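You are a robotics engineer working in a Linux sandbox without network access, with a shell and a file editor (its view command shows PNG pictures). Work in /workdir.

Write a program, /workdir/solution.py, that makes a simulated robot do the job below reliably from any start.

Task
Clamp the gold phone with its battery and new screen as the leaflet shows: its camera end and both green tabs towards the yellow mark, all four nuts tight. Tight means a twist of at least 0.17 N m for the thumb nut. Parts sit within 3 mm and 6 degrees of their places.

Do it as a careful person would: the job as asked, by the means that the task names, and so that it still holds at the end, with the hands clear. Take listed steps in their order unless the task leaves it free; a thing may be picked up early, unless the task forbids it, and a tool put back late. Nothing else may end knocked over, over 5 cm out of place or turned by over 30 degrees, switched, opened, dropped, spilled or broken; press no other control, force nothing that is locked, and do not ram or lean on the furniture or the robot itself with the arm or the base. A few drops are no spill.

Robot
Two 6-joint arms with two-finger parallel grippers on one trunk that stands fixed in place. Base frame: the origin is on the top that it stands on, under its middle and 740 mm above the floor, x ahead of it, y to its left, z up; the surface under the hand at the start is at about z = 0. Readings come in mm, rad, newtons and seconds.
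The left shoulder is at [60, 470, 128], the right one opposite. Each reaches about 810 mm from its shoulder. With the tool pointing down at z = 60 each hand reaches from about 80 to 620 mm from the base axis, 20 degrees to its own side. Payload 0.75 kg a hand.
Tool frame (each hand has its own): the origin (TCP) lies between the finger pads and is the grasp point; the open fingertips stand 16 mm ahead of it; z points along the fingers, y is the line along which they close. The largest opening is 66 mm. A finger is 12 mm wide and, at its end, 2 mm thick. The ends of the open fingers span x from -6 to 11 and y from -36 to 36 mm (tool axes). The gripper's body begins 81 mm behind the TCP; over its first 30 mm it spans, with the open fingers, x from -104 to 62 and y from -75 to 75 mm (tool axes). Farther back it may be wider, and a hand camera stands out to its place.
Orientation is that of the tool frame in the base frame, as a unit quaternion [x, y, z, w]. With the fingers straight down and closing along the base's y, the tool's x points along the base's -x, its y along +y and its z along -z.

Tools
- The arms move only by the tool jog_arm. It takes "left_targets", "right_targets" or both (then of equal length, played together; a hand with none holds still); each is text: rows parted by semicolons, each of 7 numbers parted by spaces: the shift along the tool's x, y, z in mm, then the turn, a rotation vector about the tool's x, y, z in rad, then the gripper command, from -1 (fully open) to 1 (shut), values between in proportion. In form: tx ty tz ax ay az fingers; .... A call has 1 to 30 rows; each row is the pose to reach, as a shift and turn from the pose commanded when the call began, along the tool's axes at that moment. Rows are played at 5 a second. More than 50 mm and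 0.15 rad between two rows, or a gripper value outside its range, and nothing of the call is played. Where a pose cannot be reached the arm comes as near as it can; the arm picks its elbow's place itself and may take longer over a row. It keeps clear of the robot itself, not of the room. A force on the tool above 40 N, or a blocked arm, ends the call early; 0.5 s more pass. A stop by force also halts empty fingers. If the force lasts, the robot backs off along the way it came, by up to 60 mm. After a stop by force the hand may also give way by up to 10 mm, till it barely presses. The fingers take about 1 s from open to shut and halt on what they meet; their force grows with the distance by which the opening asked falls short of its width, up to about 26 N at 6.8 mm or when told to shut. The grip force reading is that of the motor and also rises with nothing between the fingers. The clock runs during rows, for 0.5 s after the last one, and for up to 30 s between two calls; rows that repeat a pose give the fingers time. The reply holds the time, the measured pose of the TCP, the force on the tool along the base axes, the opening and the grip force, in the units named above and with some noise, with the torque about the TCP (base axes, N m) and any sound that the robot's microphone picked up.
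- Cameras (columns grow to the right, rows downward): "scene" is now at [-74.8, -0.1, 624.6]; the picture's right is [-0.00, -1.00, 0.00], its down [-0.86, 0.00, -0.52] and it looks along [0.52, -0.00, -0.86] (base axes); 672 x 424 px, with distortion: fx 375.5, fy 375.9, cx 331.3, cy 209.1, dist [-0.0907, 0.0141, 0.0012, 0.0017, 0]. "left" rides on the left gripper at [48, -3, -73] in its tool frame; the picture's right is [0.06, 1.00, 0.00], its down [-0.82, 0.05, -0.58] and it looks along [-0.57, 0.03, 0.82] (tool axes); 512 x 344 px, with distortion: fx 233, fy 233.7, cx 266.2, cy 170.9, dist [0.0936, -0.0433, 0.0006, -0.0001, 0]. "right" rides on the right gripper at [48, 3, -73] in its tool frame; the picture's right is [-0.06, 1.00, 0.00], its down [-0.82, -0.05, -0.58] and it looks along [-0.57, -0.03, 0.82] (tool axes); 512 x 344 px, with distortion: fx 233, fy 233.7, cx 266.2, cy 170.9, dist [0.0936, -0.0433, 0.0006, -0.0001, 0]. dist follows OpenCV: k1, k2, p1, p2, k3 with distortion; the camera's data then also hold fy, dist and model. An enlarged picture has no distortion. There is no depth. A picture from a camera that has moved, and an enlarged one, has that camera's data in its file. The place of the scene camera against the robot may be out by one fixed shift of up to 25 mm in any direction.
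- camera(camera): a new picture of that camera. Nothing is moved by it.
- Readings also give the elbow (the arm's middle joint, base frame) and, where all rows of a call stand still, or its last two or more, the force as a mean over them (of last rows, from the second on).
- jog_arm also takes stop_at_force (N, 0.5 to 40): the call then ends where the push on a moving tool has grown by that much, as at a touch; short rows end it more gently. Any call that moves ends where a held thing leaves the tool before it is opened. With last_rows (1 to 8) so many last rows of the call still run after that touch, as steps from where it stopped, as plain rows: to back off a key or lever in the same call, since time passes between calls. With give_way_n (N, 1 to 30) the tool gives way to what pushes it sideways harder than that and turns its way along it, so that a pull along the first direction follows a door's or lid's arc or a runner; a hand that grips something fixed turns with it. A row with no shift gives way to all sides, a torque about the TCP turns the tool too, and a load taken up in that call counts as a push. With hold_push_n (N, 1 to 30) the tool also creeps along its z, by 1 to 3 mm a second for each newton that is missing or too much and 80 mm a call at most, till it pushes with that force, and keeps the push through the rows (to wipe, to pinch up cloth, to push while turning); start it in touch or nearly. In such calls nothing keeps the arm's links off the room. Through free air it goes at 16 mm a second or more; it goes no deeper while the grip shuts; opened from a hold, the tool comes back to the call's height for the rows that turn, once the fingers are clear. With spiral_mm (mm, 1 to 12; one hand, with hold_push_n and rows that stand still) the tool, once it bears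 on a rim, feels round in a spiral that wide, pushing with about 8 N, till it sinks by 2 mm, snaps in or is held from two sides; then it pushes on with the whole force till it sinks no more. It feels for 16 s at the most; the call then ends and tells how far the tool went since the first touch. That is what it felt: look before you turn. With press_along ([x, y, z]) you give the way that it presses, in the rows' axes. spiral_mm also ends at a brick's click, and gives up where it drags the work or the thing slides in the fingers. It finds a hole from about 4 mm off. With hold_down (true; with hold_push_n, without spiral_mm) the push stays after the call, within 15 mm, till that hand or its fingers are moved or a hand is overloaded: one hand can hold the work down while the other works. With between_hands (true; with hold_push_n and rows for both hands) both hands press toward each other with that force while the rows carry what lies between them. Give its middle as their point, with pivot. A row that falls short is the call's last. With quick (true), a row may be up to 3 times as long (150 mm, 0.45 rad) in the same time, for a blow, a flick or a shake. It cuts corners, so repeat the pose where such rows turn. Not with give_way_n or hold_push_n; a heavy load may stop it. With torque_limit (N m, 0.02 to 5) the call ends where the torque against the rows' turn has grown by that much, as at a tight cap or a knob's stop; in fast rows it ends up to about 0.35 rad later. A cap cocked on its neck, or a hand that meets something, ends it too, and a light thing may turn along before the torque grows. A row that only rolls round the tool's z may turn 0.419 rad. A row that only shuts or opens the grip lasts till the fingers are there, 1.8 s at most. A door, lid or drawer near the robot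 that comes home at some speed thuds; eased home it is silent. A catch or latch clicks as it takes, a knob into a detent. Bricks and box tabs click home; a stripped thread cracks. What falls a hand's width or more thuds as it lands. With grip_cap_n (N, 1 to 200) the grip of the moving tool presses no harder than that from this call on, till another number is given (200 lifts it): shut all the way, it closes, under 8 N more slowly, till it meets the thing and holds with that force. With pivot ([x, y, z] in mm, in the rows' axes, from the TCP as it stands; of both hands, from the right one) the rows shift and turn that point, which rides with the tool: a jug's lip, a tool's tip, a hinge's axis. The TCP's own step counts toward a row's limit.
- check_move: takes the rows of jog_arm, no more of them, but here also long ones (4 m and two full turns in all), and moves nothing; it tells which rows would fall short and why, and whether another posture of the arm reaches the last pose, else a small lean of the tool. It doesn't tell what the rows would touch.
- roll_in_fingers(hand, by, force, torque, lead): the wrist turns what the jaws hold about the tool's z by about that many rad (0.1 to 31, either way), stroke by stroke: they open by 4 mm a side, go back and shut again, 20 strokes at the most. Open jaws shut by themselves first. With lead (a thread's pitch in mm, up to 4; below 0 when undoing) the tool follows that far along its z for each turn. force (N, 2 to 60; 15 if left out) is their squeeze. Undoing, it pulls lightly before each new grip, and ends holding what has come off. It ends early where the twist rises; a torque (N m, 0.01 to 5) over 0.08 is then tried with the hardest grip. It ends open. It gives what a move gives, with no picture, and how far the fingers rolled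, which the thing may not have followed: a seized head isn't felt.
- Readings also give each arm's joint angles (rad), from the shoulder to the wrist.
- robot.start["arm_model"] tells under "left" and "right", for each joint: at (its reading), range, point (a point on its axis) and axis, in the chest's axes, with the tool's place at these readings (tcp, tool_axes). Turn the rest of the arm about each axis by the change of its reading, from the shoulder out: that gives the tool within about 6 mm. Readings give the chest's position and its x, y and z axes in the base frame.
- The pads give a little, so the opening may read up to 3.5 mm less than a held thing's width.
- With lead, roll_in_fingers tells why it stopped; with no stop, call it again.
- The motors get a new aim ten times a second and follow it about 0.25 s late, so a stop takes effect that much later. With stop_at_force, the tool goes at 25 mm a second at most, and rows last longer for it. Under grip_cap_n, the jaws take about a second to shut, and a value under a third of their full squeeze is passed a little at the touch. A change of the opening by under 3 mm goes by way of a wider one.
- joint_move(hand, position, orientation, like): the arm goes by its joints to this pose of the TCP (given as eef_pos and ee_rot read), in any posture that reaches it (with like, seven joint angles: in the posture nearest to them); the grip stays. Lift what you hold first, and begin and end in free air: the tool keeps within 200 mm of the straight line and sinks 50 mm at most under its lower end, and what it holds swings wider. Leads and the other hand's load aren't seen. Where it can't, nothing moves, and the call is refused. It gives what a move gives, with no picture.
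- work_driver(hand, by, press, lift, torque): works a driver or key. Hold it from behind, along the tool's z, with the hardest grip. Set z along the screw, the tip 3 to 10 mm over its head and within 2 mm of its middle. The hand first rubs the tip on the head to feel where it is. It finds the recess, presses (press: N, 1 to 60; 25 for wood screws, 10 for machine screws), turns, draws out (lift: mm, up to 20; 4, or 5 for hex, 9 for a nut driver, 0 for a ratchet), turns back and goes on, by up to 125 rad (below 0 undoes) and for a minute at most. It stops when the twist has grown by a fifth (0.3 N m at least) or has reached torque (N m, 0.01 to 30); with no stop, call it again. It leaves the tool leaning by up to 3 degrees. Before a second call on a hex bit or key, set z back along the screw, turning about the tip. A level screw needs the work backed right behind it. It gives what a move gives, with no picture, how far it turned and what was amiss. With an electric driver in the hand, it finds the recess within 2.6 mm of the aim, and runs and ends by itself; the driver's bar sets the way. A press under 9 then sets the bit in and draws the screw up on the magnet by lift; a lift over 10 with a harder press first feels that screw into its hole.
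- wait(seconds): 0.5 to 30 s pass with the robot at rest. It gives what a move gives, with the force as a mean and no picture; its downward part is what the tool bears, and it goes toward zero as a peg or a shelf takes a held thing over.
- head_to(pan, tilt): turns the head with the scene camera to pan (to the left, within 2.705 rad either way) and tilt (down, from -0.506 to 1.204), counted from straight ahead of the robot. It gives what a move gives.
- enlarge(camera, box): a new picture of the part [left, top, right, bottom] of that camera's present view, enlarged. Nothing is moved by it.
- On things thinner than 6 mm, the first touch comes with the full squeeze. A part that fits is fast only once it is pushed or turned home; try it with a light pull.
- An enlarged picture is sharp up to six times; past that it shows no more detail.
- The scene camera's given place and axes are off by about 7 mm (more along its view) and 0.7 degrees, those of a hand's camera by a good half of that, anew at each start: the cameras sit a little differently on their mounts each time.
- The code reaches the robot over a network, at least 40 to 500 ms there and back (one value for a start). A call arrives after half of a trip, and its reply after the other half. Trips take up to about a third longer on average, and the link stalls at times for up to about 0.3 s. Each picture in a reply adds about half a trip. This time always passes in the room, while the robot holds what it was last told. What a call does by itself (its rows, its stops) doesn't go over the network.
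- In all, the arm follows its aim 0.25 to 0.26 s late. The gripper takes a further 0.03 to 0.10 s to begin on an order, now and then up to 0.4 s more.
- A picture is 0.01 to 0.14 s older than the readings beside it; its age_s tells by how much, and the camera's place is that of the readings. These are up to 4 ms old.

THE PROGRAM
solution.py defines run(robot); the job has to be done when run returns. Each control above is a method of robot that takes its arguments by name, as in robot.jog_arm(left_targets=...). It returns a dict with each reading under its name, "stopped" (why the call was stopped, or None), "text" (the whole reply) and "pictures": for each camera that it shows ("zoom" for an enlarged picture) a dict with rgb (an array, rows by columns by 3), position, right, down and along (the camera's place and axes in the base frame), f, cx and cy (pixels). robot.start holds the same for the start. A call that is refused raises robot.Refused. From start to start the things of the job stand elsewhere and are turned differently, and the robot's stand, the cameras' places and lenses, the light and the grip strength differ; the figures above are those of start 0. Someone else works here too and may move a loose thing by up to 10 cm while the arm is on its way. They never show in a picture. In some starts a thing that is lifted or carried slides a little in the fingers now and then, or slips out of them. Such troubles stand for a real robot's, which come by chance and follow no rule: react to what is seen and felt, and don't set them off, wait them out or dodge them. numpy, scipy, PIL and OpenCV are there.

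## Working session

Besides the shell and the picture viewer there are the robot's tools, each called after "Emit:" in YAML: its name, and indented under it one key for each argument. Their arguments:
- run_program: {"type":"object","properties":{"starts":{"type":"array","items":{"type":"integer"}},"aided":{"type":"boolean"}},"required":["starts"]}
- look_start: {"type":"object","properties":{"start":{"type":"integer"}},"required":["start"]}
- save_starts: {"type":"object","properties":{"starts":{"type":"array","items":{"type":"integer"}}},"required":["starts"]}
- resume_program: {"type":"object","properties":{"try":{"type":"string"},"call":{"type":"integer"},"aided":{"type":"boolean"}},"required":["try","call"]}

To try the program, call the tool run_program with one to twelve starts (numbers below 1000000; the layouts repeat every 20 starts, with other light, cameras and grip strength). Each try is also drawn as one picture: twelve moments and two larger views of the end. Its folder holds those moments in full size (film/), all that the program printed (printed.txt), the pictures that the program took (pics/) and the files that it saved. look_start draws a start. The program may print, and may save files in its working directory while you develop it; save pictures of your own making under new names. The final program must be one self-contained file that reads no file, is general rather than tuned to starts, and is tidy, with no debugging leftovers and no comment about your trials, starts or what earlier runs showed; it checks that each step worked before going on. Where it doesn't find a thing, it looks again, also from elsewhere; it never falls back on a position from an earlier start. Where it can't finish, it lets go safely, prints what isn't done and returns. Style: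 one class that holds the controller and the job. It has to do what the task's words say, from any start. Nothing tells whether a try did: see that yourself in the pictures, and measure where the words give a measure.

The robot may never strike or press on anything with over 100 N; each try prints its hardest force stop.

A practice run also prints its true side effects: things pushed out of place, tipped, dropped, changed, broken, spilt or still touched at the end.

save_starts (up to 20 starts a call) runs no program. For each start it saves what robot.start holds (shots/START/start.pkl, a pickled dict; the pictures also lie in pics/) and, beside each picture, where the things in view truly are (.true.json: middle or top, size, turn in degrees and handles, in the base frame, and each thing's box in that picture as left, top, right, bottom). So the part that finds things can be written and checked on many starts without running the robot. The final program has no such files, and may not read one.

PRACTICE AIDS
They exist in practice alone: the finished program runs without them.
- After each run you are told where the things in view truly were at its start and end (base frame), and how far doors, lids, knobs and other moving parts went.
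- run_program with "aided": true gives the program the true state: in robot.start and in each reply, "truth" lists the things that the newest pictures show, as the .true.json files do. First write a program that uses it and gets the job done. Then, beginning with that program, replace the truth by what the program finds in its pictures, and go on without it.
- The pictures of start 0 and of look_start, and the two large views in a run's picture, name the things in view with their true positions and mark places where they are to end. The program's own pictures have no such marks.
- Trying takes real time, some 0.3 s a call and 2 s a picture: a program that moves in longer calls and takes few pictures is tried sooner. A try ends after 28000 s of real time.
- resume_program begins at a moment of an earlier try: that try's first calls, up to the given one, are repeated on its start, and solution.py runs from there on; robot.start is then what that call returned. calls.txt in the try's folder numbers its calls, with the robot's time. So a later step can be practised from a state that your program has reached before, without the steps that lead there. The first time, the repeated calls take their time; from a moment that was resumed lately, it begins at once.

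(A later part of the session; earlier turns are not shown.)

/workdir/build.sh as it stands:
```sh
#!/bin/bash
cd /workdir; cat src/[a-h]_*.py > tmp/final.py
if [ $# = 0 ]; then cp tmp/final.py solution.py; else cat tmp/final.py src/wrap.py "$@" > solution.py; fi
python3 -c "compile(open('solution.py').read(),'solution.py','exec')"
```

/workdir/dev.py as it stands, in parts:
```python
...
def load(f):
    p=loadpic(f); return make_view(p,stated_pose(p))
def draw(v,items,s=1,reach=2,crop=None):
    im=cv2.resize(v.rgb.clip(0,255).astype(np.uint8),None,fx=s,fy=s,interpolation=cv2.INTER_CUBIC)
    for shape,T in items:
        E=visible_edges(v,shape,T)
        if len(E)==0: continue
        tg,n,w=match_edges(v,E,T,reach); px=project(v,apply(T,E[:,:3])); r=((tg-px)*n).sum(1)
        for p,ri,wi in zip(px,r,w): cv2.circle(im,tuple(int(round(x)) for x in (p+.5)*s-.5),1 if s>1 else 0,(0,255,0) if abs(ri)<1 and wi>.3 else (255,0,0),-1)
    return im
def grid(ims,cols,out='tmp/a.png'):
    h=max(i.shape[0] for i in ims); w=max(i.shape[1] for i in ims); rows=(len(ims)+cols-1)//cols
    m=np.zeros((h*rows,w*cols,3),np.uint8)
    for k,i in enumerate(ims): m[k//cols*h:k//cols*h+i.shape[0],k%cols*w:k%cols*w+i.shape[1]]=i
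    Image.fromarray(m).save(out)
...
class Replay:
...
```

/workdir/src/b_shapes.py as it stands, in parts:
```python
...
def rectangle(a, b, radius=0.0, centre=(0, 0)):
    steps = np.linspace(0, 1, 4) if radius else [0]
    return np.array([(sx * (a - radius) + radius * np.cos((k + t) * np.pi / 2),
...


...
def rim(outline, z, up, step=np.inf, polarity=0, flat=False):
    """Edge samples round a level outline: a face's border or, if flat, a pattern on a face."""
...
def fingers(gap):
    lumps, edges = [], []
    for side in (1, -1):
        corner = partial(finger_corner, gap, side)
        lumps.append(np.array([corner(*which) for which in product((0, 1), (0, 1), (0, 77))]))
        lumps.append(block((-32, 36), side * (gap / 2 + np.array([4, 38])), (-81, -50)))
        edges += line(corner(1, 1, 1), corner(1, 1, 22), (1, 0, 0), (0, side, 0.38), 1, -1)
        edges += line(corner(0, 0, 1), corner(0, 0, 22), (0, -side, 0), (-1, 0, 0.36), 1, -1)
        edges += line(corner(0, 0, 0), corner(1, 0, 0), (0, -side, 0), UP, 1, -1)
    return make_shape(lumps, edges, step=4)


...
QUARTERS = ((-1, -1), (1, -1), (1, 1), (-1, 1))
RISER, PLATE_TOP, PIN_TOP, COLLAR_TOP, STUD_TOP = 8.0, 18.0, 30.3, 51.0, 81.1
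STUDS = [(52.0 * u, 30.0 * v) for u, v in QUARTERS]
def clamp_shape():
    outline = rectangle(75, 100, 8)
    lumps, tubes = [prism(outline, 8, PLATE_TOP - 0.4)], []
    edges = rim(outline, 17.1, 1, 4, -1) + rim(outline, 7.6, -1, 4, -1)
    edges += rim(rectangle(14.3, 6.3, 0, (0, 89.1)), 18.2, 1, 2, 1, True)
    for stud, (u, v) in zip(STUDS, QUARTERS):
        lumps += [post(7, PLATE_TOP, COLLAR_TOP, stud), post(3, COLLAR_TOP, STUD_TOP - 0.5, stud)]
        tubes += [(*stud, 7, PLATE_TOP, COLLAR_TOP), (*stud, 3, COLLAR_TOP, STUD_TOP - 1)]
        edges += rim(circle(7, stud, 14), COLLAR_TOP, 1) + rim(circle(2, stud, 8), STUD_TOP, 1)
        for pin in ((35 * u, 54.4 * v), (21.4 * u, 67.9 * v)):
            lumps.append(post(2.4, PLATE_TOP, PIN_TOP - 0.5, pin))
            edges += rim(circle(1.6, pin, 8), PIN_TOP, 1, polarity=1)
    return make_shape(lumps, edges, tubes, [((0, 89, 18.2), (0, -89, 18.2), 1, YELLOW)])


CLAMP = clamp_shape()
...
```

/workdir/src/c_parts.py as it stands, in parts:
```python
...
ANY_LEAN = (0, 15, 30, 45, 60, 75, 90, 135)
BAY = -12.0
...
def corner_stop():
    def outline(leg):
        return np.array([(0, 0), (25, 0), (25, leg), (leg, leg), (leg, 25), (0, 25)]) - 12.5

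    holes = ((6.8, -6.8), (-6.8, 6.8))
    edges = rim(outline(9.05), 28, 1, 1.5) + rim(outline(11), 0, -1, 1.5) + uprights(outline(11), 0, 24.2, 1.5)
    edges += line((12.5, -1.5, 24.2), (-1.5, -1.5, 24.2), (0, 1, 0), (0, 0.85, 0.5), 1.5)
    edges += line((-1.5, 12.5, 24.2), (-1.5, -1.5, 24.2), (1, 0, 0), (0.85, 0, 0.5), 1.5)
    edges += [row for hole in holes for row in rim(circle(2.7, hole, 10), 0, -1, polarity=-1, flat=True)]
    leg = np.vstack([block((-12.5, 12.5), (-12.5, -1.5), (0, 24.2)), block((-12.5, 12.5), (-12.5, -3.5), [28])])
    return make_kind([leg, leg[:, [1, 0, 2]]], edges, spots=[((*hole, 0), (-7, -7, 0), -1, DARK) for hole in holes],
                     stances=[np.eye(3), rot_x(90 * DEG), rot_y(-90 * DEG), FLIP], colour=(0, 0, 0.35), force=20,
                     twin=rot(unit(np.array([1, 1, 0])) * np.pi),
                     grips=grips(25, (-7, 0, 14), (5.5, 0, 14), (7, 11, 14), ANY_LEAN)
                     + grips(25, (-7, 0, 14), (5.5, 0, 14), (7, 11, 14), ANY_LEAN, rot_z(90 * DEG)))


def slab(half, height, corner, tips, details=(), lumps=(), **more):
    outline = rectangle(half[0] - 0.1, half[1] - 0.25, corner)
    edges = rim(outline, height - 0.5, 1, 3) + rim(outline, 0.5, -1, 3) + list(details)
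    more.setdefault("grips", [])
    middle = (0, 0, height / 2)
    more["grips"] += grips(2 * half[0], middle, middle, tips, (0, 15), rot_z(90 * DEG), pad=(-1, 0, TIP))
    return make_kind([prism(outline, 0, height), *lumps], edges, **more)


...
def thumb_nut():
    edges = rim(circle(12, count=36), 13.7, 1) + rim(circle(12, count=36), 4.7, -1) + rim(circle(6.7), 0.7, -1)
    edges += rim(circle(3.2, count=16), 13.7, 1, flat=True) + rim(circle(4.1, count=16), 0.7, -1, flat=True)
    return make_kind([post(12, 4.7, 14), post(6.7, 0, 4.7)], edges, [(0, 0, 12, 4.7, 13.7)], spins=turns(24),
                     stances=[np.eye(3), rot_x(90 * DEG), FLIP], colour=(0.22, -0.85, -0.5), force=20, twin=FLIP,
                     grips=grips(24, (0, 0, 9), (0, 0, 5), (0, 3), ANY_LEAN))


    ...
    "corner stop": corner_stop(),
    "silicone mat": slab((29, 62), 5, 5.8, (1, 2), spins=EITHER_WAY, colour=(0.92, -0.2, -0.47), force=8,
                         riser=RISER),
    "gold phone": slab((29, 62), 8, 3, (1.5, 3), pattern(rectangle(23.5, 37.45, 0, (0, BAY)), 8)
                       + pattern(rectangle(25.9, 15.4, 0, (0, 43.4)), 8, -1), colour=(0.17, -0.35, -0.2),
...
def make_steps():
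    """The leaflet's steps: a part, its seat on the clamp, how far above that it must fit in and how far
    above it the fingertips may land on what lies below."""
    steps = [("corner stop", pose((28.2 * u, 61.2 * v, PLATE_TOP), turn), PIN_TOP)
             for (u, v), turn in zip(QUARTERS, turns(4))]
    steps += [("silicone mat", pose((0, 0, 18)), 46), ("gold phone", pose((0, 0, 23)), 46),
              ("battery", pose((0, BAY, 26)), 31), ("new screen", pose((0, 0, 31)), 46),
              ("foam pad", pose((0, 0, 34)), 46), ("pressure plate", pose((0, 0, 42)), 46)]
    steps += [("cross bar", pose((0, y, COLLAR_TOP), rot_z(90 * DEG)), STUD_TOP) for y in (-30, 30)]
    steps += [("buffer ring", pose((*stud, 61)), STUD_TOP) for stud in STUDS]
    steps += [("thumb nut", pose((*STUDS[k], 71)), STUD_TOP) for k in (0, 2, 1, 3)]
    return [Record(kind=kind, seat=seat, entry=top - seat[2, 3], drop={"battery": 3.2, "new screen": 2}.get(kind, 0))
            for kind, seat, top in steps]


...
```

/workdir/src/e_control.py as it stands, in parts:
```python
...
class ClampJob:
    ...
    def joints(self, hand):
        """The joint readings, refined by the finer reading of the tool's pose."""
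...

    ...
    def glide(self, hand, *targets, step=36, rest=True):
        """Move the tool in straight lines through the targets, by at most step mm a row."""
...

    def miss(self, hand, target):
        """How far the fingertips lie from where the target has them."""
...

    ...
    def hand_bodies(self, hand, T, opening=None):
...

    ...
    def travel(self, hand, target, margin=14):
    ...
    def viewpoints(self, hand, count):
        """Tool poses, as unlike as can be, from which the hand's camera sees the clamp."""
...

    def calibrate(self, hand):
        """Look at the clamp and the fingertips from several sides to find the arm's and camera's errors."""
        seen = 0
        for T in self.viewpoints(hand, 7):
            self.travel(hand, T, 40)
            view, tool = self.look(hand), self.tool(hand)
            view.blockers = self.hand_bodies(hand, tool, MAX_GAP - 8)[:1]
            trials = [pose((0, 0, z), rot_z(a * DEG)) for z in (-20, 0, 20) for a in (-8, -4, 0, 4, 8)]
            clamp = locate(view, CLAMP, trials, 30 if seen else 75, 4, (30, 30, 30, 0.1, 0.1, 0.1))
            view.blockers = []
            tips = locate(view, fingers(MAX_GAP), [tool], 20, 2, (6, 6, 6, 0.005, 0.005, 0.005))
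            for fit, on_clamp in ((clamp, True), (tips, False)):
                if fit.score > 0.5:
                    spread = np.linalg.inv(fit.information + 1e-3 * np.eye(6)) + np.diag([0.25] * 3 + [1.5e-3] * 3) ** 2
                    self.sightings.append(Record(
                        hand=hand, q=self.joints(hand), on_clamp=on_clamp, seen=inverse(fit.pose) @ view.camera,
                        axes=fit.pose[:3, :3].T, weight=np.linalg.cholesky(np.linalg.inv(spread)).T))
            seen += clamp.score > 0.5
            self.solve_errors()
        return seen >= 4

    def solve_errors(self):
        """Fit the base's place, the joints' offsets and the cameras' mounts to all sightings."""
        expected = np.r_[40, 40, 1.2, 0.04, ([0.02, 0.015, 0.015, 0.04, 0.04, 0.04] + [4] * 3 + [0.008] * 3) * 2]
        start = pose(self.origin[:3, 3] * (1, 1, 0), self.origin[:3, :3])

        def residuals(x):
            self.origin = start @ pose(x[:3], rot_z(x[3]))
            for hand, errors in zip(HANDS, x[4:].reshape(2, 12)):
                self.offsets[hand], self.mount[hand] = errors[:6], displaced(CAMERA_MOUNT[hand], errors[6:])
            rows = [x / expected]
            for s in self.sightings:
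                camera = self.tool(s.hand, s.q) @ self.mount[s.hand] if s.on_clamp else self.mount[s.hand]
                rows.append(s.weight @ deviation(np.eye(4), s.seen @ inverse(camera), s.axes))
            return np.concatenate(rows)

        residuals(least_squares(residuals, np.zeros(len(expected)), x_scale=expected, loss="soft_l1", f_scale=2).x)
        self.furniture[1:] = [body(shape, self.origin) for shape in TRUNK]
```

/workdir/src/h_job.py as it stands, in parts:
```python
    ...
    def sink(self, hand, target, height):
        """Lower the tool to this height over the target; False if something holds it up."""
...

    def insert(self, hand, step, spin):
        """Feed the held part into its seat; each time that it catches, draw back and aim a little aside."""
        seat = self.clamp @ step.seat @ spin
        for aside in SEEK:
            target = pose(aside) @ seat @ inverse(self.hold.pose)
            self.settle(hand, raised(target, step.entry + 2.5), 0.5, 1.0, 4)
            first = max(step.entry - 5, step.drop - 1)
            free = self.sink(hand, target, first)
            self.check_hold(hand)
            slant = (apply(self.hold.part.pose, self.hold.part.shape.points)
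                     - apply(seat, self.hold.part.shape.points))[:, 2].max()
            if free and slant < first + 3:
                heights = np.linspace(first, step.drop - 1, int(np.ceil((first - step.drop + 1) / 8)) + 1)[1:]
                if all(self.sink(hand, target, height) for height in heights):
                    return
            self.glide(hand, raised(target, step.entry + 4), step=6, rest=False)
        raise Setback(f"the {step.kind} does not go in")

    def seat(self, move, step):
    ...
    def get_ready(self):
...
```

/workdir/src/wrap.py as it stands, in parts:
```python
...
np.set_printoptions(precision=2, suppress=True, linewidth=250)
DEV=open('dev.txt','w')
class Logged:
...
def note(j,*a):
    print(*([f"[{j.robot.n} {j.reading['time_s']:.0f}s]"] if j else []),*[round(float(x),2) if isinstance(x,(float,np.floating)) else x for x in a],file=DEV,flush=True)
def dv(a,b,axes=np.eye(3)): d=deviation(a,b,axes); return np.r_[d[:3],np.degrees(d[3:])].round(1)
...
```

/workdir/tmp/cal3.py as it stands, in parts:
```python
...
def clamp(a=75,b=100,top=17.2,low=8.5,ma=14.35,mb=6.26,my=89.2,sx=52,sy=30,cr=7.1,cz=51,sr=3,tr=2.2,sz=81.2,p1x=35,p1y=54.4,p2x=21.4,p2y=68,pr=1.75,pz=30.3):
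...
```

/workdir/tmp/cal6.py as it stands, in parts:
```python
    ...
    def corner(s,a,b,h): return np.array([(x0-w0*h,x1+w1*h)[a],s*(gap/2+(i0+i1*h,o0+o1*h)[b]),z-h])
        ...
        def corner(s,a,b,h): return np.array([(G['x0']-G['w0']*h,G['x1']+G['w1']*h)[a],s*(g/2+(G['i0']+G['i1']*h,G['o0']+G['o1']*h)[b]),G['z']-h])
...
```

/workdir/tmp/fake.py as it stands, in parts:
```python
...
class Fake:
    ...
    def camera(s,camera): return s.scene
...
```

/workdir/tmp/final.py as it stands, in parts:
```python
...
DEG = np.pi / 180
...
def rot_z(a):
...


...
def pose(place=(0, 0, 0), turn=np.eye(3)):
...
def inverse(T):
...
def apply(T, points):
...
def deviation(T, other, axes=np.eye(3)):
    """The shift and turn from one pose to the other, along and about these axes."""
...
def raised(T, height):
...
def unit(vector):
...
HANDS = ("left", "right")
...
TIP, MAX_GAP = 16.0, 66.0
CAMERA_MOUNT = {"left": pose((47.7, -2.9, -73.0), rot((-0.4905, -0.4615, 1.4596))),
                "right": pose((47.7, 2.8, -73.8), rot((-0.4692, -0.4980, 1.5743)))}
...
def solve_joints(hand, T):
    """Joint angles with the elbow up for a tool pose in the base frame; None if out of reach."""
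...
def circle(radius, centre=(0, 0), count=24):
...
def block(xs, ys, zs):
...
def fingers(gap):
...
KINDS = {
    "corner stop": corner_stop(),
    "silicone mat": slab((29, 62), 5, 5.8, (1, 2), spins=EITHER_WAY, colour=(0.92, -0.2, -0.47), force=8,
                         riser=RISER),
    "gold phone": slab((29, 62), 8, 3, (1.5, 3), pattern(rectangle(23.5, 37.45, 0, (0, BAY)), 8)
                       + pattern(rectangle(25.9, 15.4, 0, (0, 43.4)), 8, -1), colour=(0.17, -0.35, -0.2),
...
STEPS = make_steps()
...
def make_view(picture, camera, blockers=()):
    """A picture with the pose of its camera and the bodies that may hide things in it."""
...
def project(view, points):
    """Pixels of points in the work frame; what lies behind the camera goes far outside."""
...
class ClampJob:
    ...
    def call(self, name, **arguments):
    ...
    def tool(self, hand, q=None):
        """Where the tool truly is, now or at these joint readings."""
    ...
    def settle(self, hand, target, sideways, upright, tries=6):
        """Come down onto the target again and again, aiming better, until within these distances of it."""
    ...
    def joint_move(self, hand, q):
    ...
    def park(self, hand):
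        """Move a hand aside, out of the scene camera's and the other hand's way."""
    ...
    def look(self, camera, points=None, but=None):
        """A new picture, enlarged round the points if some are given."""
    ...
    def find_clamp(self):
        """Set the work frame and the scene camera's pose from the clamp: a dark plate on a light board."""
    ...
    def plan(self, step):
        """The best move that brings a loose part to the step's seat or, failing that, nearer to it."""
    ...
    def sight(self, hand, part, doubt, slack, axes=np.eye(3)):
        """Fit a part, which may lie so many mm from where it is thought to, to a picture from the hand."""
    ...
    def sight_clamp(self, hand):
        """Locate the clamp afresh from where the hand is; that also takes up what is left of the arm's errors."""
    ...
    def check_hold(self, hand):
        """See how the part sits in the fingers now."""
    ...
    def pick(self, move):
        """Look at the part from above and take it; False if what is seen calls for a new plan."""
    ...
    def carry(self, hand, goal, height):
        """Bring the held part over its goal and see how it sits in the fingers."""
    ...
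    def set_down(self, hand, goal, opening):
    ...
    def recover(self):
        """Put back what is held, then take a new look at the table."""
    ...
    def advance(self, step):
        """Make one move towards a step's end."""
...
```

View /workdir/tmp/a.png

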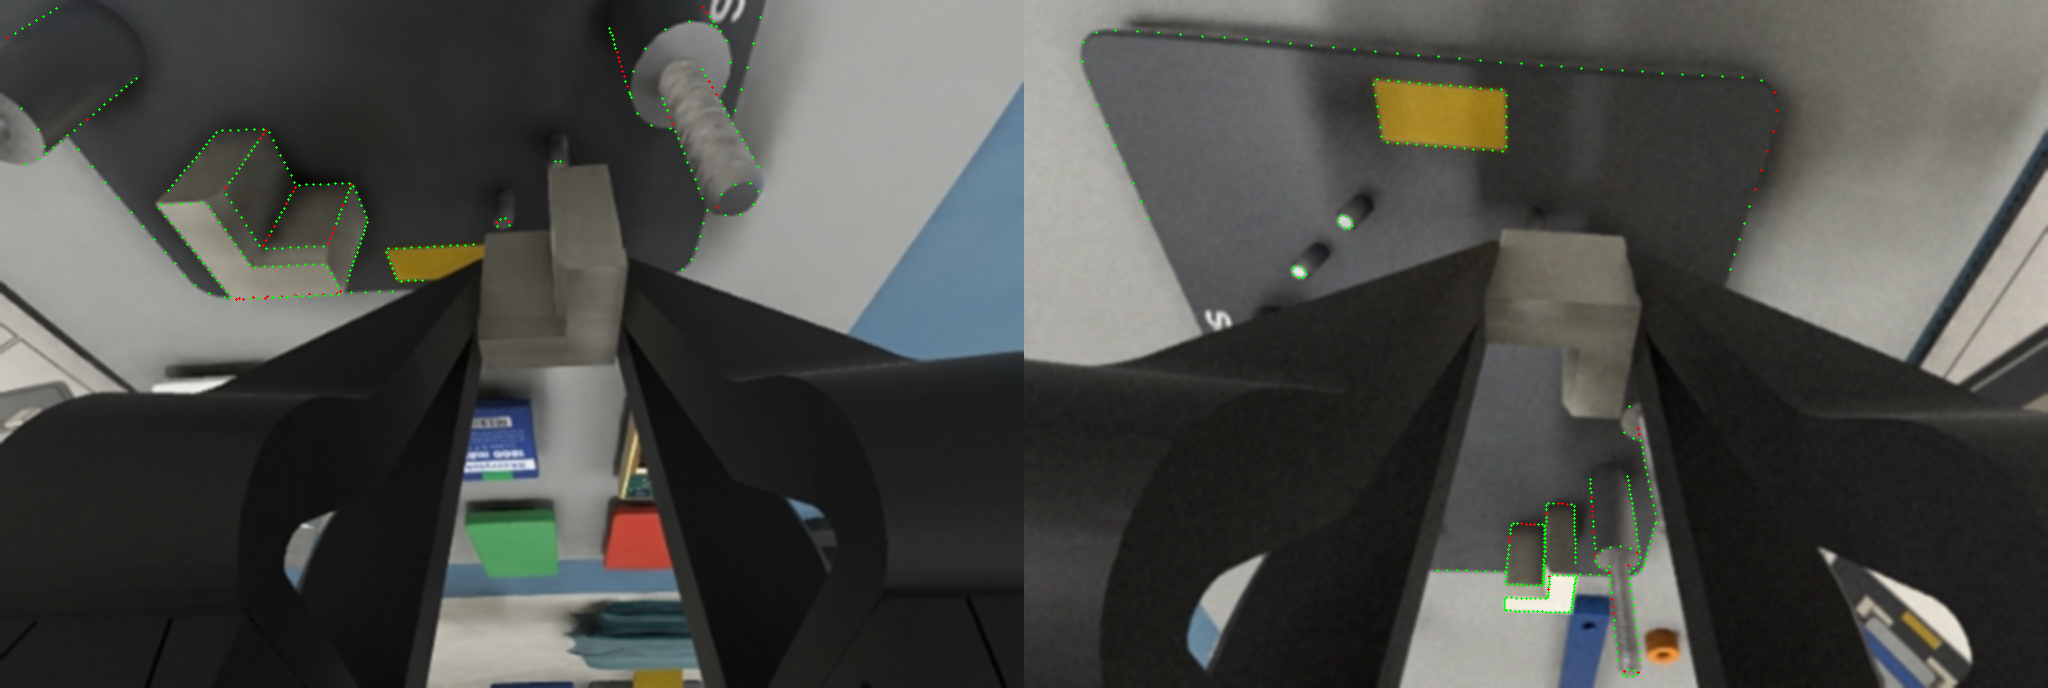

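```bash
cd /workdir && cat > src/exp4.py <<'E'
def main(j):
    for k in HANDS: j.park(k)
    j.call('head_to',pan=0,tilt=0.95); j.find_clamp()
    c=(inverse(j.origin)@j.scene.camera)[:3,3]; p=np.array((200,60,270.)); v=unit(p-c)
    z=unit(np.array([0,1,0])-v*v[1])
    for a in (0,90,180):
        R=np.c_[np.cross(v,z),v,z]@rot_z(a*DEG)
        q=solve_joints('right',pose(p,R)@pose((0,0,30)))
        if abs(q[5])>3: q[5]=np.sign(q[5])*3
        j.joint_move('right',q); T=j.tool('right')
        j.look('scene',apply(T,block((-50,50),(-50,50),(-90,20))))
E
./build.sh src/exp4.py
```

```text
(no output)
```

Emit:
run_program:
  starts: [2]

```text
start 2: the program ran to its end; ended at 18 s after 11 calls; force stops 0; side effects: none; picture: runs/017_start2/film.png
truly, at the start (base frame, mm): corner stop middle [361.0, -379.0, 22.0], turned -165.0 degrees; corner stop middle [106.0, -107.0, 14.0], turned 29.0 degrees; corner stop middle [453.0, -414.0, 14.0], turned 163.0 degrees; corner stop middle [426.0, -325.0, 22.0], turned 6.0 degrees; silicone mat middle [227.0, 361.0, 19.0], turned -90.0 degrees; blue battery middle [322.0, 206.0, 18.0], turned -90.0 degrees; gold phone body middle [227.0, 206.0, 20.0], turned -90.0 degrees; new screen middle [417.0, 206.0, 18.0], turned -90.0 degrees; foam pad middle [322.0, 361.0, 20.0], turned -90.0 degrees; pressure plate middle [503.0, 351.0, 19.0], turned 62.0 degrees; cross bar middle [378.0, -200.0, 13.0], turned 90.0 degrees; cross bar middle [559.0, -276.0, 5.0], turned -157.0 degrees; buffer ring middle [166.0, 19.0, 8.0], turned -85.0 degrees; buffer ring middle [425.0, 17.0, 13.0], turned 122.0 degrees; buffer ring middle [422.0, -177.0, 13.0], turned -58.0 degrees; buffer ring middle [225.0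, -323.0, 13.0], turned 132.0 degrees
truly, at the end (base frame, mm): corner stop middle [106.0, -107.0, 14.0], turned 29.0 degrees; silicone mat middle [227.0, 361.0, 19.0], turned -90.0 degrees; blue battery middle [322.0, 206.0, 18.0], turned -90.0 degrees; gold phone body middle [227.0, 206.0, 20.0], turned -90.0 degrees; new screen middle [417.0, 206.0, 18.0], turned -90.0 degrees; foam pad middle [322.0, 361.0, 20.0], turned -90.0 degrees; pressure plate middle [503.0, 351.0, 19.0], turned 62.0 degrees; cross bar middle [378.0, -200.0, 13.0], turned 90.0 degrees; cross bar middle [559.0, -276.0, 5.0], turned -157.0 degrees; buffer ring middle [166.0, 19.0, 8.0], turned -85.0 degrees; buffer ring middle [422.0, -177.0, 13.0], turned -58.0 degrees; buffer ring middle [225.0, -323.0, 13.0], turned 132.0 degrees; thumb nut middle [271.0, -162.0, 15.0], turned 130.0 degrees; thumb nut middle [128.0, -337.0, 7.0], turned -98.0 degrees; thumb nut middle [215.0, -59.0, 15.0], turned -89.0 degrees; thumb nut middle [183.0, -218.0, 15.0], turned -93.0 degrees
```

```bash
cd /workdir && cat > tmp/h1.py <<'E'
exec(open('dev.py').read())
R=Replay('runs/017_start2'); j=ClampJob(R)
for k in HANDS: j.park(k)
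j.call('head_to',pan=0,tilt=0.95); j.find_clamp(); ims=[]
try:
  while True:
    j.call('joint_move'); T=j.tool('right'); n=R.L[R.n+1][0]; p=list(j.call(n)['pictures'].values())[0]; v=make_view(p,j.scene.camera)
    im=(255*(v.rgb/255)**.5).astype(np.uint8).copy()
    for q in project(v,apply(T,fingers(66).points)).astype(int): cv2.circle(im,tuple(map(int,q)),1,(0,255,0),-1)
    ims.append(im)
except EndOfLog: pass
grid(ims,2)
E
python3 tmp/h1.py
```

```text
(no output)
```

View /workdir/tmp/a.png

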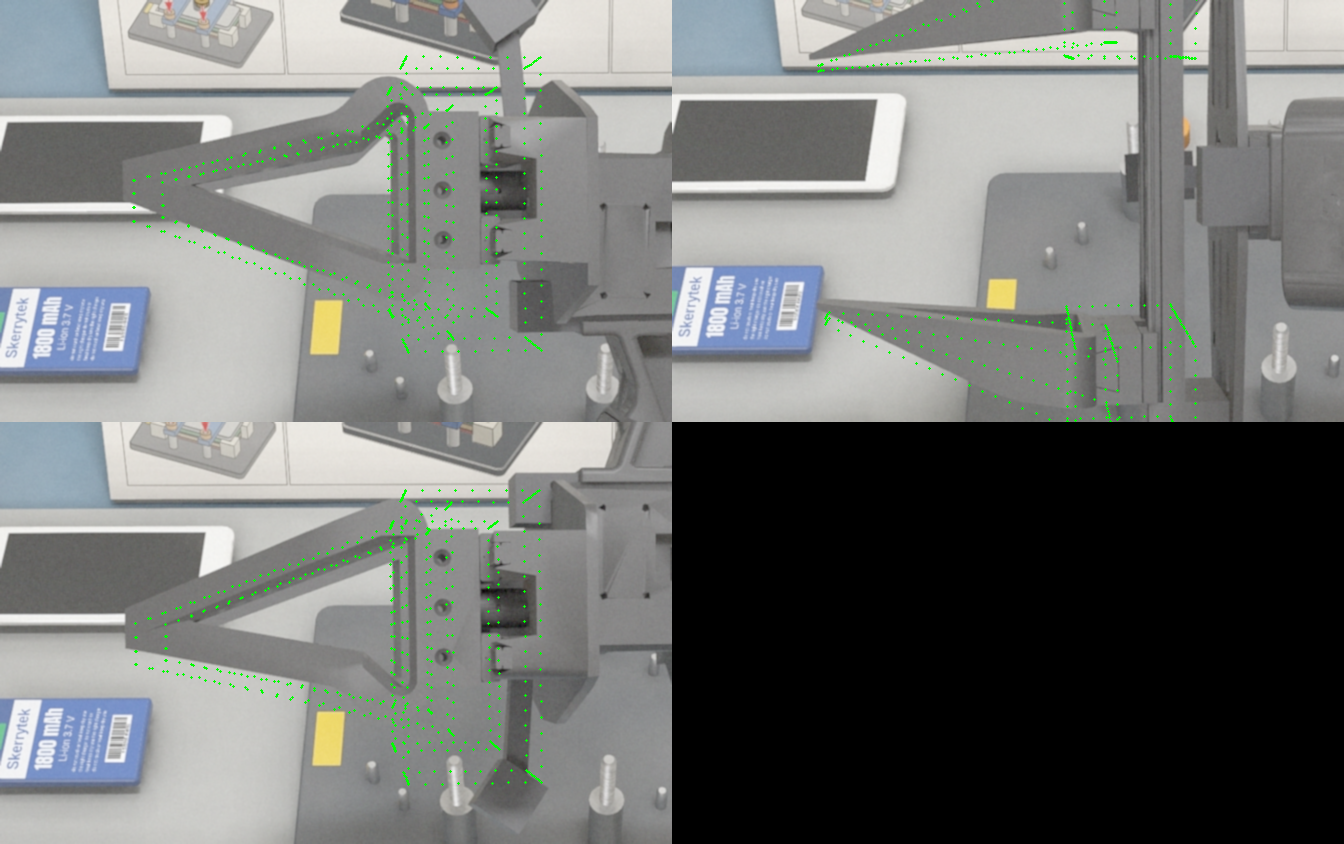

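```bash
cd /workdir && python3 - <<'E'
def sub(f,*pairs):
    s=open(f).read()
    for a,b in zip(pairs[::2],pairs[1::2]):
        assert a in s,(f,a); s=s.replace(a,b)
    open(f,'w').write(s)
open('sub.py','w').write('''def sub(f,*pairs):
    f='/workdir/src/'+f; s=open(f).read()
    for a,b in zip(pairs[::2],pairs[1::2]):
        assert a in s,(f,a); s=s.replace(a,b)
    open(f,'w').write(s)
def between(f,a,b,new):
    f='/workdir/src/'+f; s=open(f).read(); i=s.index(a); k=s.index(b,i) if b else len(s); open(f,'w').write(s[:i]+new+s[k:])
''')
from sub import *
sub('b_shapes.py',"8.0, 18.0, 30.3, 51.0, 81.1","8.0, 20.0, 31.9, 52.6, 82.7",
"rim(outline, 17.1, 1, 4, -1) + rim(outline, 7.6, -1, 4, -1)","rim(outline, 18.8, 1, 4, -1) + rim(outline, 9.1, -1, 4, -1)",
"rectangle(14.3, 6.3, 0, (0, 89.1)), 18.2","rectangle(14.2, 6.2, 0, (0, 89)), PLATE_TOP","((0, 89, 18.2), (0, -89, 18.2), 1","((0, 89, PLATE_TOP), (0, -89, PLATE_TOP), 1",
"(35 * u, 54.4 * v), (21.4 * u, 67.9 * v)","(34.9 * u, 54.4 * v), (21.4 * u, 67.9 * v)",
"""        lumps.append(np.array([corner(*which) for which in product((0, 1), (0, 1), (0, 77))]))
        lumps.append(block((-32, 36), side * (gap / 2 + np.array([4, 38])), (-81, -50)))""",
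"""        lumps.append(np.array([corner(*which) for which in product((0, 1), (0, 1), (0, 68))]))
        root = ((20, 52), (27, 58.5), (29, 65), (22, 97), (-28, 97), (-28, 66), (-22, 52))
        lumps.append(np.array([(x, side * (gap / 2 + y), TIP - h) for x, h in root for y in (4, 2 + 0.39 * h)]))""")
sub('c_parts.py',"pose((28.2 * u, 61.2 * v, PLATE_TOP), turn)","pose((27.8 * u, 60.7 * v, PLATE_TOP), turn)",
"return np.array([(0, 0), (25, 0), (25, leg), (leg, leg), (leg, 25), (0, 25)]) - 12.5","return np.array([(0.1, 0.1), (24.9, 0.1), (24.9, leg), (leg, leg), (leg, 24.9), (0.1, 24.9)]) - 12.5",
"outline(9.05)","outline(9.15)","pad=(-1, 0, TIP)","pad=(0.5, 0, TIP)","5, 5.8, (1, 2), spins","5, 5.8, (2,), spins","8, 3, (1.5, 3), pattern","8, 3, (3.5,), pattern",
"(0, 3), ANY_LEAN)","(0, 3), ANY_LEAN, pad=(0.5, 0, TIP))")
between('c_parts.py','    steps += [("silicone mat"','STEPS = ','''    steps += [("silicone mat", pose((0, 0, 20)), 48), ("gold phone", pose((0, 0, 25)), 48),
              ("battery", pose((0, BAY, 28)), 33), ("new screen", pose((0, 0, 33)), 48),
              ("foam pad", pose((0, 0, 36)), 48), ("pressure plate", pose((0, 0, 44)), 48)]
    steps += [("cross bar", pose((0, y, COLLAR_TOP), rot_z(90 * DEG)), STUD_TOP) for y in (-30, 30)]
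    steps += [("buffer ring", pose((*stud, COLLAR_TOP + 10)), STUD_TOP) for stud in STUDS]
    steps += [("thumb nut", pose((*STUDS[k], COLLAR_TOP + 20)), STUD_TOP) for k in (0, 2, 1, 3)]
    drops = {"silicone mat": 4, "battery": 3.2, "new screen": 2}
    return [Record(kind=kind, seat=seat, entry=top - seat[2, 3], drop=drops.get(kind, 0)) for kind, seat, top in steps]


''')
between('e_control.py','    def calibrate(','    def solve_errors','''    def note_sighting(self, hand, view, fit, on_clamp):
        spread = np.linalg.inv(fit.information + 1e-3 * np.eye(6))
        spread += np.diag([0.25 if on_clamp else 0.1] * 3 + [1.5e-3] * 3) ** 2
        self.sightings.append(Record(hand=hand, q=self.joints(hand), on_clamp=on_clamp, axes=fit.pose[:3, :3].T,
                                     seen=inverse(fit.pose) @ view.camera,
                                     weight=np.linalg.cholesky(np.linalg.inv(spread)).T))
        self.solve_errors()

    def calibrate(self, hand):
        """Look at the clamp from several sides to find the arm's and its camera's errors. In the mean of
        these pictures only the fingers are sharp, which tells where they are against the camera."""
        seen, pictures = 0, []
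        for T in self.viewpoints(hand, 7):
            self.travel(hand, T, 40)
            view = self.look(hand)
            view.blockers = self.hand_bodies(hand, self.tool(hand), MAX_GAP - 8)[:1]
            trials = [pose((0, 0, z), rot_z(a * DEG)) for z in (-20, 0, 20) for a in (-8, -4, 0, 4, 8)]
            fit = locate(view, CLAMP, trials, 40 if seen else 75, 4, (30, 30, 30, 0.1, 0.1, 0.1))
            pictures.append(view.image)
            if fit.score > 0.5:
                self.note_sighting(hand, view, fit, True)
                seen += 1
        view.image, view.camera, view.blockers, view.slopes = np.mean(pictures, axis=0), self.mount[hand], [], {}
        trials = [pose((0, 0, z), rot_z(a * DEG)) for z in range(-6, 7, 3) for a in (-2, 0, 2)]
        fit = locate(view, fingers(MAX_GAP), trials, 16, 1.5, (6, 6, 6, 0.005, 0.005, 0.03), 8)
        self.note_sighting(hand, view, fit, False)
        return seen >= 4 and fit.score > 0.5

''')
sub('e_control.py',"[4] * 3 + [0.008] * 3","[6] * 3 + [0.008] * 3")
between('h_job.py','            if free and slant','            self.glide(hand, raised(target, step.entry + 4)','''            if free and slant < first + 3:
                for height in np.linspace(first, step.drop - 1, int(np.ceil((first - step.drop + 1) / 9)) + 1)[1:]:
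                    if not self.sink(hand, target, height):
                        break
                if self.miss(hand, target)[2] < step.drop + 4:
                    return
''')
sub('wrap.py',"""{j.reading['time_s']:.0f}s]""","""{j.reading['time_s']:.0f}s {(time.time()-T00)/60:.1f}m]""","DEV=open","T00=time.time(); import os\nDEV=open")
E
cat > tmp/r1.py <<'E'
exec(open('dev.py').read())
ims=[]
for d in sys.argv[1:]:
  R=Replay(d); j=ClampJob(R)
  _l=globals().setdefault('_l',locate)
  def locate(view,shape,poses,*a,**k):
    f=_l(view,shape,poses,*a,**k)
    if view.size[0]==512 and shape is not CLAMP:
        print('tips',round(f.score,2),round(f.count),deviation(np.eye(4),f.pose)*[1,1,1,57,57,57]); view.rgb=view.image**2-8; ims.append(draw(view,[(shape,f.pose)],2)[200:520,200:880])
    return f
  j.survey=lambda: [j.call(R.L[R.n+1][0]) for _ in iter(lambda:R.L[R.n+1][0] in('camera','enlarge'),False)]
  j.travel=lambda *a: [j.call(R.L[R.n+1][0]) for _ in iter(lambda:R.L[R.n+1][0]!='camera',False)]
  j.get_ready(); print(inverse(j.origin)[:3,3])
  for h in HANDS: print(np.degrees(j.offsets[h]),deviation(CAMERA_MOUNT[h],j.mount[h])*[1,1,1,57,57,57])
  print([float(np.linalg.norm(s.weight@deviation(np.eye(4), s.seen @ inverse(j.tool(s.hand, s.q) @ j.mount[s.hand] if s.on_clamp else j.mount[s.hand]), s.axes)).round(1)) for s in j.sightings])
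grid(ims,2)
E
python3 tmp/r1.py runs/016_start0 runs/016_start2; rm -f tmp/state*; python3 tmp/p1.py 2
```

```text
tips 0.98 108 [-0.12  0.18  0.55  0.01  0.01  0.41]
tips 0.94 103 [ 0.32  0.1  -0.36 -0.    0.01 -0.21]
[374.39  49.14  -0.41]
[-1.81 -0.18  0.54  4.43 -0.48 -0.87] [ 4.89 -4.39 -7.66  0.01 -0.08 -0.27]
[ 0.95  0.17 -0.17 -2.83 -0.65  0.24] [ 0.2  -1.42 -4.29 -0.11 -0.24  0.2 ]
[2.2, 2.5, 1.4, 3.6, 2.4, 2.1, 2.0, 0.8, 1.3, 1.5, 0.9, 1.0, 2.0, 1.8, 1.3, 0.8]
tips 0.97 107 [-0.06  0.13  0.7   0.02  0.03  0.25]
tips 0.99 109 [-0.17  0.02  1.2  -0.01  0.   -0.28]
[323.91   0.07   0.68]
[-0.97 -0.34 -0.02  2.68 -0.09 -2.08] [-3.14 -0.67  6.61  0.02 -0.41 -0.23]
[-0.06 -0.17 -0.03 -0.17 -0.13  0.71] [ 2.73 -1.84 -0.54  0.36 -0.41  0.29]
[1.9, 2.5, 1.1, 2.2, 1.5, 1.9, 1.5, 0.7, 2.3, 2.1, 1.6, 4.1, 1.9, 1.8, 1.8, 1.6]
2 35 10 stoR0.0(1,0) stoR0.0(1,0) stoL0.1(0,0) stoR*3.0(1,0) stoL0.0(0,0) matL0.1(0,0) phoL0.0(0,0) batL0.0(1,0) scrL0.0(0,0) padL0.0(0,0) plaL0.1(5,0) barR0.4(0,0) barR2.2(15,15) rinR0.0(0,0) rinR0.1(0,0) rinL0.4(0,0) rinL*23.0(0,0) rinR5.8(47,45) nutR0.0(0,0) nutL0.1(0,0) nutR0.0(0,0) nutR0.5(15,15)
```

View /workdir/tmp/a.png

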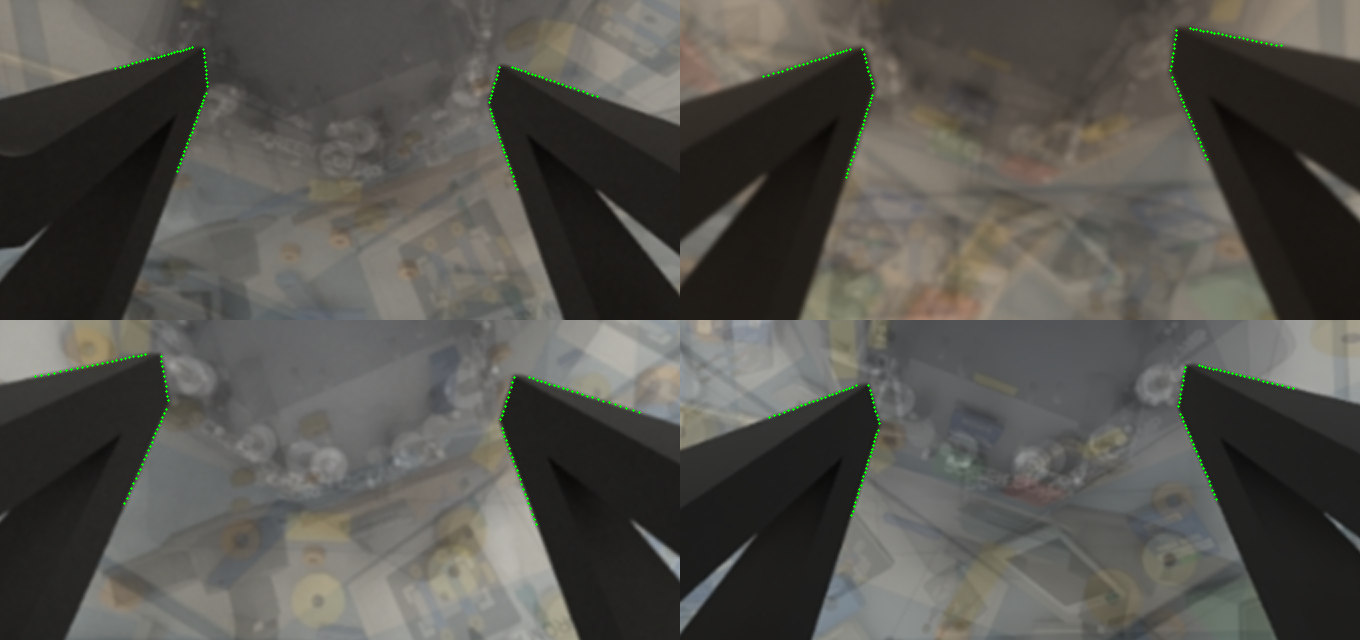

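```bash
cd /workdir && cat >> dev.py <<'E'
def startkey(n): return tuple(pickle.load(open(f'shots/{n}/start.pkl','rb'))['right_eef_pos'])
E
cat > src/exp5.py <<'E'
def steps(j,ss,tries=3):
    for step in ss:
        for _ in range(tries):
            try:
                for _ in range(4):
                    j.advance(step)
                    if any(p.step is step for p in j.parts): break
            except Setback as e: j.recover()
            if any(p.step is step for p in j.parts): break
def said(j): note(j,'   TEXT',[l for l in j.reading['text'].split('\n') if not l.startswith(('left_','right_','chest','head','time'))])
def nut_test(j):
    step=STEPS[16]; K=KINDS['thumb nut']; K.grips=[g for g in K.grips if g.pose[2,2]<-.99]
    while True:
        m=j.plan(step)
        if not j.pick(m): continue
        if m.goal is None: break
        j.set_down(m.hand,m.goal@m.leave.spin,m.leave.opening); m.part.pose=m.rest
    h=m.hand; j.carry(h,j.clamp@step.seat@m.leave.spin,step.entry+14); j.sight_clamp(h)
    target=j.clamp@step.seat@m.leave.spin@inverse(j.hold.pose)
    for k in range(2):
        j.settle(h,raised(target,step.entry+2.5),.5,1,4); j.sink(h,target,step.entry-4); j.check_hold(h); note(j,'NUT',m.part.pose[:3,3],m.part.pose[:3,2])
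    for by in (6,12,31):
        j.call('roll_in_fingers',hand=h,by=by,lead=1.0,force=15,torque=0.25); said(j); j.hold=None
        f=j.sight(h,m.part,8,(1,1,5,.05,.05,.1)); m.part.pose=f.pose; note(j,'NUT',f.pose[:3,3],f.pose[:3,2],'tool',j.tool(h)[:3,3],j.joints(h),j.reading[h+'_finger_gap'])
def main(j):
    note(j,os.getcwd(),j.reading['right_eef_pos']); k=KEYS.get(tuple(j.reading['right_eef_pos']),0)
    j.get_ready()
    if k==0: steps(j,STEPS[:10],2)
    if k==7: steps(j,STEPS[10:16],2)
    if k==5: nut_test(j)
E
python3 -c "
exec(open('dev.py').read())
print('KEYS='+repr({startkey(n):n for n in range(20)}))" > src/keys.py; cut -c1-200 src/keys.py; ./build.sh src/keys.py src/exp5.py
```

```text
KEYS={(349.4, -37.7, 216.8): 0, (285.5, -30.7, 240.4): 1, (327.1, -130.9, 219.1): 2, (349.3, -39.7, 217.3): 3, (287.2, 6.4, 216.7): 4, (394.5, -468.9, 201.8): 5, (339.6, -91.5, 217.8): 6, (287.0, 1.8,
```

Emit:
run_program:
  starts: [0,5,7]
  aided: true

```text
start 0: the program ran to its end; ended at 598 s after 278 calls; force stops 0; side effects: none; picture: runs/018_start0/film.png
truly, at the start (base frame, mm): corner stop middle [167.0, 97.0, 14.0], turned -136.0 degrees; corner stop middle [368.0, -148.0, 22.0], turned -116.0 degrees; corner stop middle [435.0, -394.0, 14.0], turned -113.0 degrees; corner stop middle [326.0, -230.0, 22.0], turned -11.0 degrees; silicone mat middle [277.0, 411.0, 19.0], turned -90.0 degrees; blue battery middle [372.0, 256.0, 18.0], turned -90.0 degrees; gold phone body middle [277.0, 256.0, 20.0], turned -90.0 degrees; new screen middle [467.0, 256.0, 18.0], turned -90.0 degrees; foam pad middle [372.0, 411.0, 20.0], turned -90.0 degrees; pressure plate middle [528.0, 479.0, 22.0], turned -118.0 degrees; cross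 bar middle [205.0, -360.0, 10.0], turned 27.0 degrees; cross bar middle [537.0, -239.0, 11.0], turned 141.0 degrees; buffer ring middle [474.0, -167.0, 13.0], turned -7.0 degrees; buffer ring middle [192.0, -142.0, 5.0], turned -178.0 degrees; buffer ring middle [200.0, -66.0, 5.0], turned -180.0 degrees; buffer ring middle [393.0, -320.0, 13.0], turned 119.0 degrees
truly, at the end (base frame, mm): corner stop middle [400.0, 112.0, 34.0], turned 0.0 degrees; corner stop middle [344.0, -10.0, 34.0], turned 180.0 degrees; corner stop middle [400.0, -10.0, 34.0], turned -89.0 degrees; corner stop middle [344.0, 112.0, 34.0], turned 90.0 degrees; silicone mat middle [372.0, 52.0, 22.0], turned -90.0 degrees; blue battery middle [372.0, 256.0, 18.0], turned -90.0 degrees; gold phone body middle [372.0, 50.0, 29.0], turned -90.0 degrees; new screen middle [371.0, 50.0, 34.0], turned -90.0 degrees; foam pad middle [372.0, 52.0, 40.0], turned -90.0 degrees; pressure plate middle [371.0, 51.0, 58.0], turned 90.0 degrees; cross bar middle [205.0, -360.0, 10.0], turned 27.0 degrees; cross bar middle [538.0, -239.0, 11.0], turned 141.0 degrees; buffer ring middle [474.0, -167.0, 13.0], turned -7.0 degrees; buffer ring middle [192.0, -142.0, 5.0], turned -178.0 degrees; buffer ring middle [200.0, -66.0, 5.0], turned -180.0 degrees; buffer ring middle [393.0, -320.0, 13.0], turned 119.0 degrees

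start 5: the program ran to its end; ended at 308 s after 85 calls; force stops 0; side effects: cl base is still touched; picture: runs/018_start5/film.png
truly, at the start (base frame, mm): corner stop middle [181.0, 117.0, 14.0], turned 108.0 degrees; corner stop middle [187.0, 54.0, 14.0], turned 62.0 degrees; corner stop middle [112.0, -13.0, 14.0], turned 15.0 degrees; corner stop middle [274.0, -328.0, 22.0], turned -170.0 degrees; silicone mat middle [277.0, 411.0, 19.0], turned -90.0 degrees; blue battery middle [372.0, 256.0, 18.0], turned -90.0 degrees; gold phone body middle [277.0, 256.0, 20.0], turned -90.0 degrees; new screen middle [467.0, 256.0, 18.0], turned -90.0 degrees; foam pad middle [372.0, 411.0, 20.0], turned -90.0 degrees; pressure plate middle [493.0, 475.0, 26.0], turned 91.0 degrees; cross bar middle [434.0, -375.0, 10.0], turned -108.0 degrees; cross bar middle [467.0, -239.0, 13.0], turned 143.0 degrees; buffer ring middle [446.0, -163.0, 13.0], turned 174.0 degrees; buffer ring middle [258.0, 6.0, 13.0], turned 94.0 degrees; buffer ring middle [432.0, -93.0, 13.0], turned -106.0 degrees; buffer ring middle [193.0, -151.0, 5.0], turned -151.0 degrees
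truly, at the end (base frame, mm): corner stop middle [181.0, 117.0, 14.0], turned 108.0 degrees; corner stop middle [187.0, 54.0, 14.0], turned 62.0 degrees; corner stop middle [112.0, -13.0, 14.0], turned 15.0 degrees; corner stop middle [274.0, -328.0, 22.0], turned -170.0 degrees; silicone mat middle [277.0, 411.0, 19.0], turned -90.0 degrees; blue battery middle [372.0, 256.0, 18.0], turned -90.0 degrees; gold phone body middle [277.0, 256.0, 20.0], turned -90.0 degrees; new screen middle [467.0, 256.0, 18.0], turned -90.0 degrees; foam pad middle [372.0, 411.0, 20.0], turned -90.0 degrees; pressure plate middle [493.0, 476.0, 26.0], turned 91.0 degrees; cross bar middle [434.0, -375.0, 10.0], turned -108.0 degrees; cross bar middle [467.0, -239.0, 13.0], turned 143.0 degrees; buffer ring middle [446.0, -163.0, 13.0], turned 174.0 degrees; buffer ring middle [258.0, 6.0, 13.0], turned 94.0 degrees; buffer ring middle [432.0, -93.0, 13.0], turned -105.0 degrees; buffer ring middle [193.0, -151.0, 5.0], turned -151.0 degrees

start 7: the program ran to its end; ended at 627 s after 332 calls; force stops 0; side effects: none; picture: runs/018_start7/film.png
truly, at the start (base frame, mm): corner stop middle [372.0, -388.0, 14.0], turned 144.0 degrees; corner stop middle [318.0, -78.0, 22.0], turned -177.0 degrees; corner stop middle [272.0, 92.0, 22.0], turned -94.0 degrees; silicone mat middle [277.0, 411.0, 19.0], turned -90.0 degrees; blue battery middle [372.0, 256.0, 18.0], turned -90.0 degrees; gold phone body middle [277.0, 256.0, 20.0], turned -90.0 degrees; new screen middle [467.0, 256.0, 18.0], turned -90.0 degrees; foam pad middle [372.0, 411.0, 20.0], turned -90.0 degrees; pressure plate middle [520.0, 389.0, 22.0], turned 102.0 degrees; cross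 bar middle [245.0, -108.0, 13.0], turned -116.0 degrees; cross bar middle [486.0, -123.0, 13.0], turned 86.0 degrees; buffer ring middle [212.0, 170.0, 5.0], turned -117.0 degrees; buffer ring middle [469.0, 71.0, 13.0], turned 176.0 degrees; buffer ring middle [563.0, -198.0, 5.0], turned -164.0 degrees; thumb nut middle [244.0, 11.0, 15.0], turned -3.0 degrees; thumb nut middle [443.0, -102.0, 15.0], turned -118.0 degrees
truly, at the end (base frame, mm): corner stop middle [372.0, -388.0, 14.0], turned 144.0 degrees; corner stop middle [319.0, -78.0, 22.0], turned -177.0 degrees; corner stop middle [272.0, 92.0, 22.0], turned -94.0 degrees; corner stop middle [583.0, -283.0, 14.0], turned 119.0 degrees; silicone mat middle [277.0, 411.0, 19.0], turned -90.0 degrees; blue battery middle [372.0, 256.0, 18.0], turned -90.0 degrees; gold phone body middle [277.0, 256.0, 20.0], turned -90.0 degrees; new screen middle [467.0, 256.0, 18.0], turned -90.0 degrees; foam pad middle [372.0, 411.0, 20.0], turned -90.0 degrees; pressure plate middle [520.0, 389.0, 22.0], turned 102.0 degrees; cross bar middle [373.0, 81.0, 58.0], turned 0.0 degrees; cross bar middle [373.0, 22.0, 58.0], turned 0.0 degrees; buffer ring middle [424.0, 81.0, 68.0], turned -162.0 degrees; buffer ring middle [320.0, 21.0, 68.0], turned -64.0 degrees; buffer ring middle [320.0, 81.0, 68.0], turned -156.0 degrees; thumb nut middle [244.0, 11.0, 15.0], turned -3.0 degrees
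```

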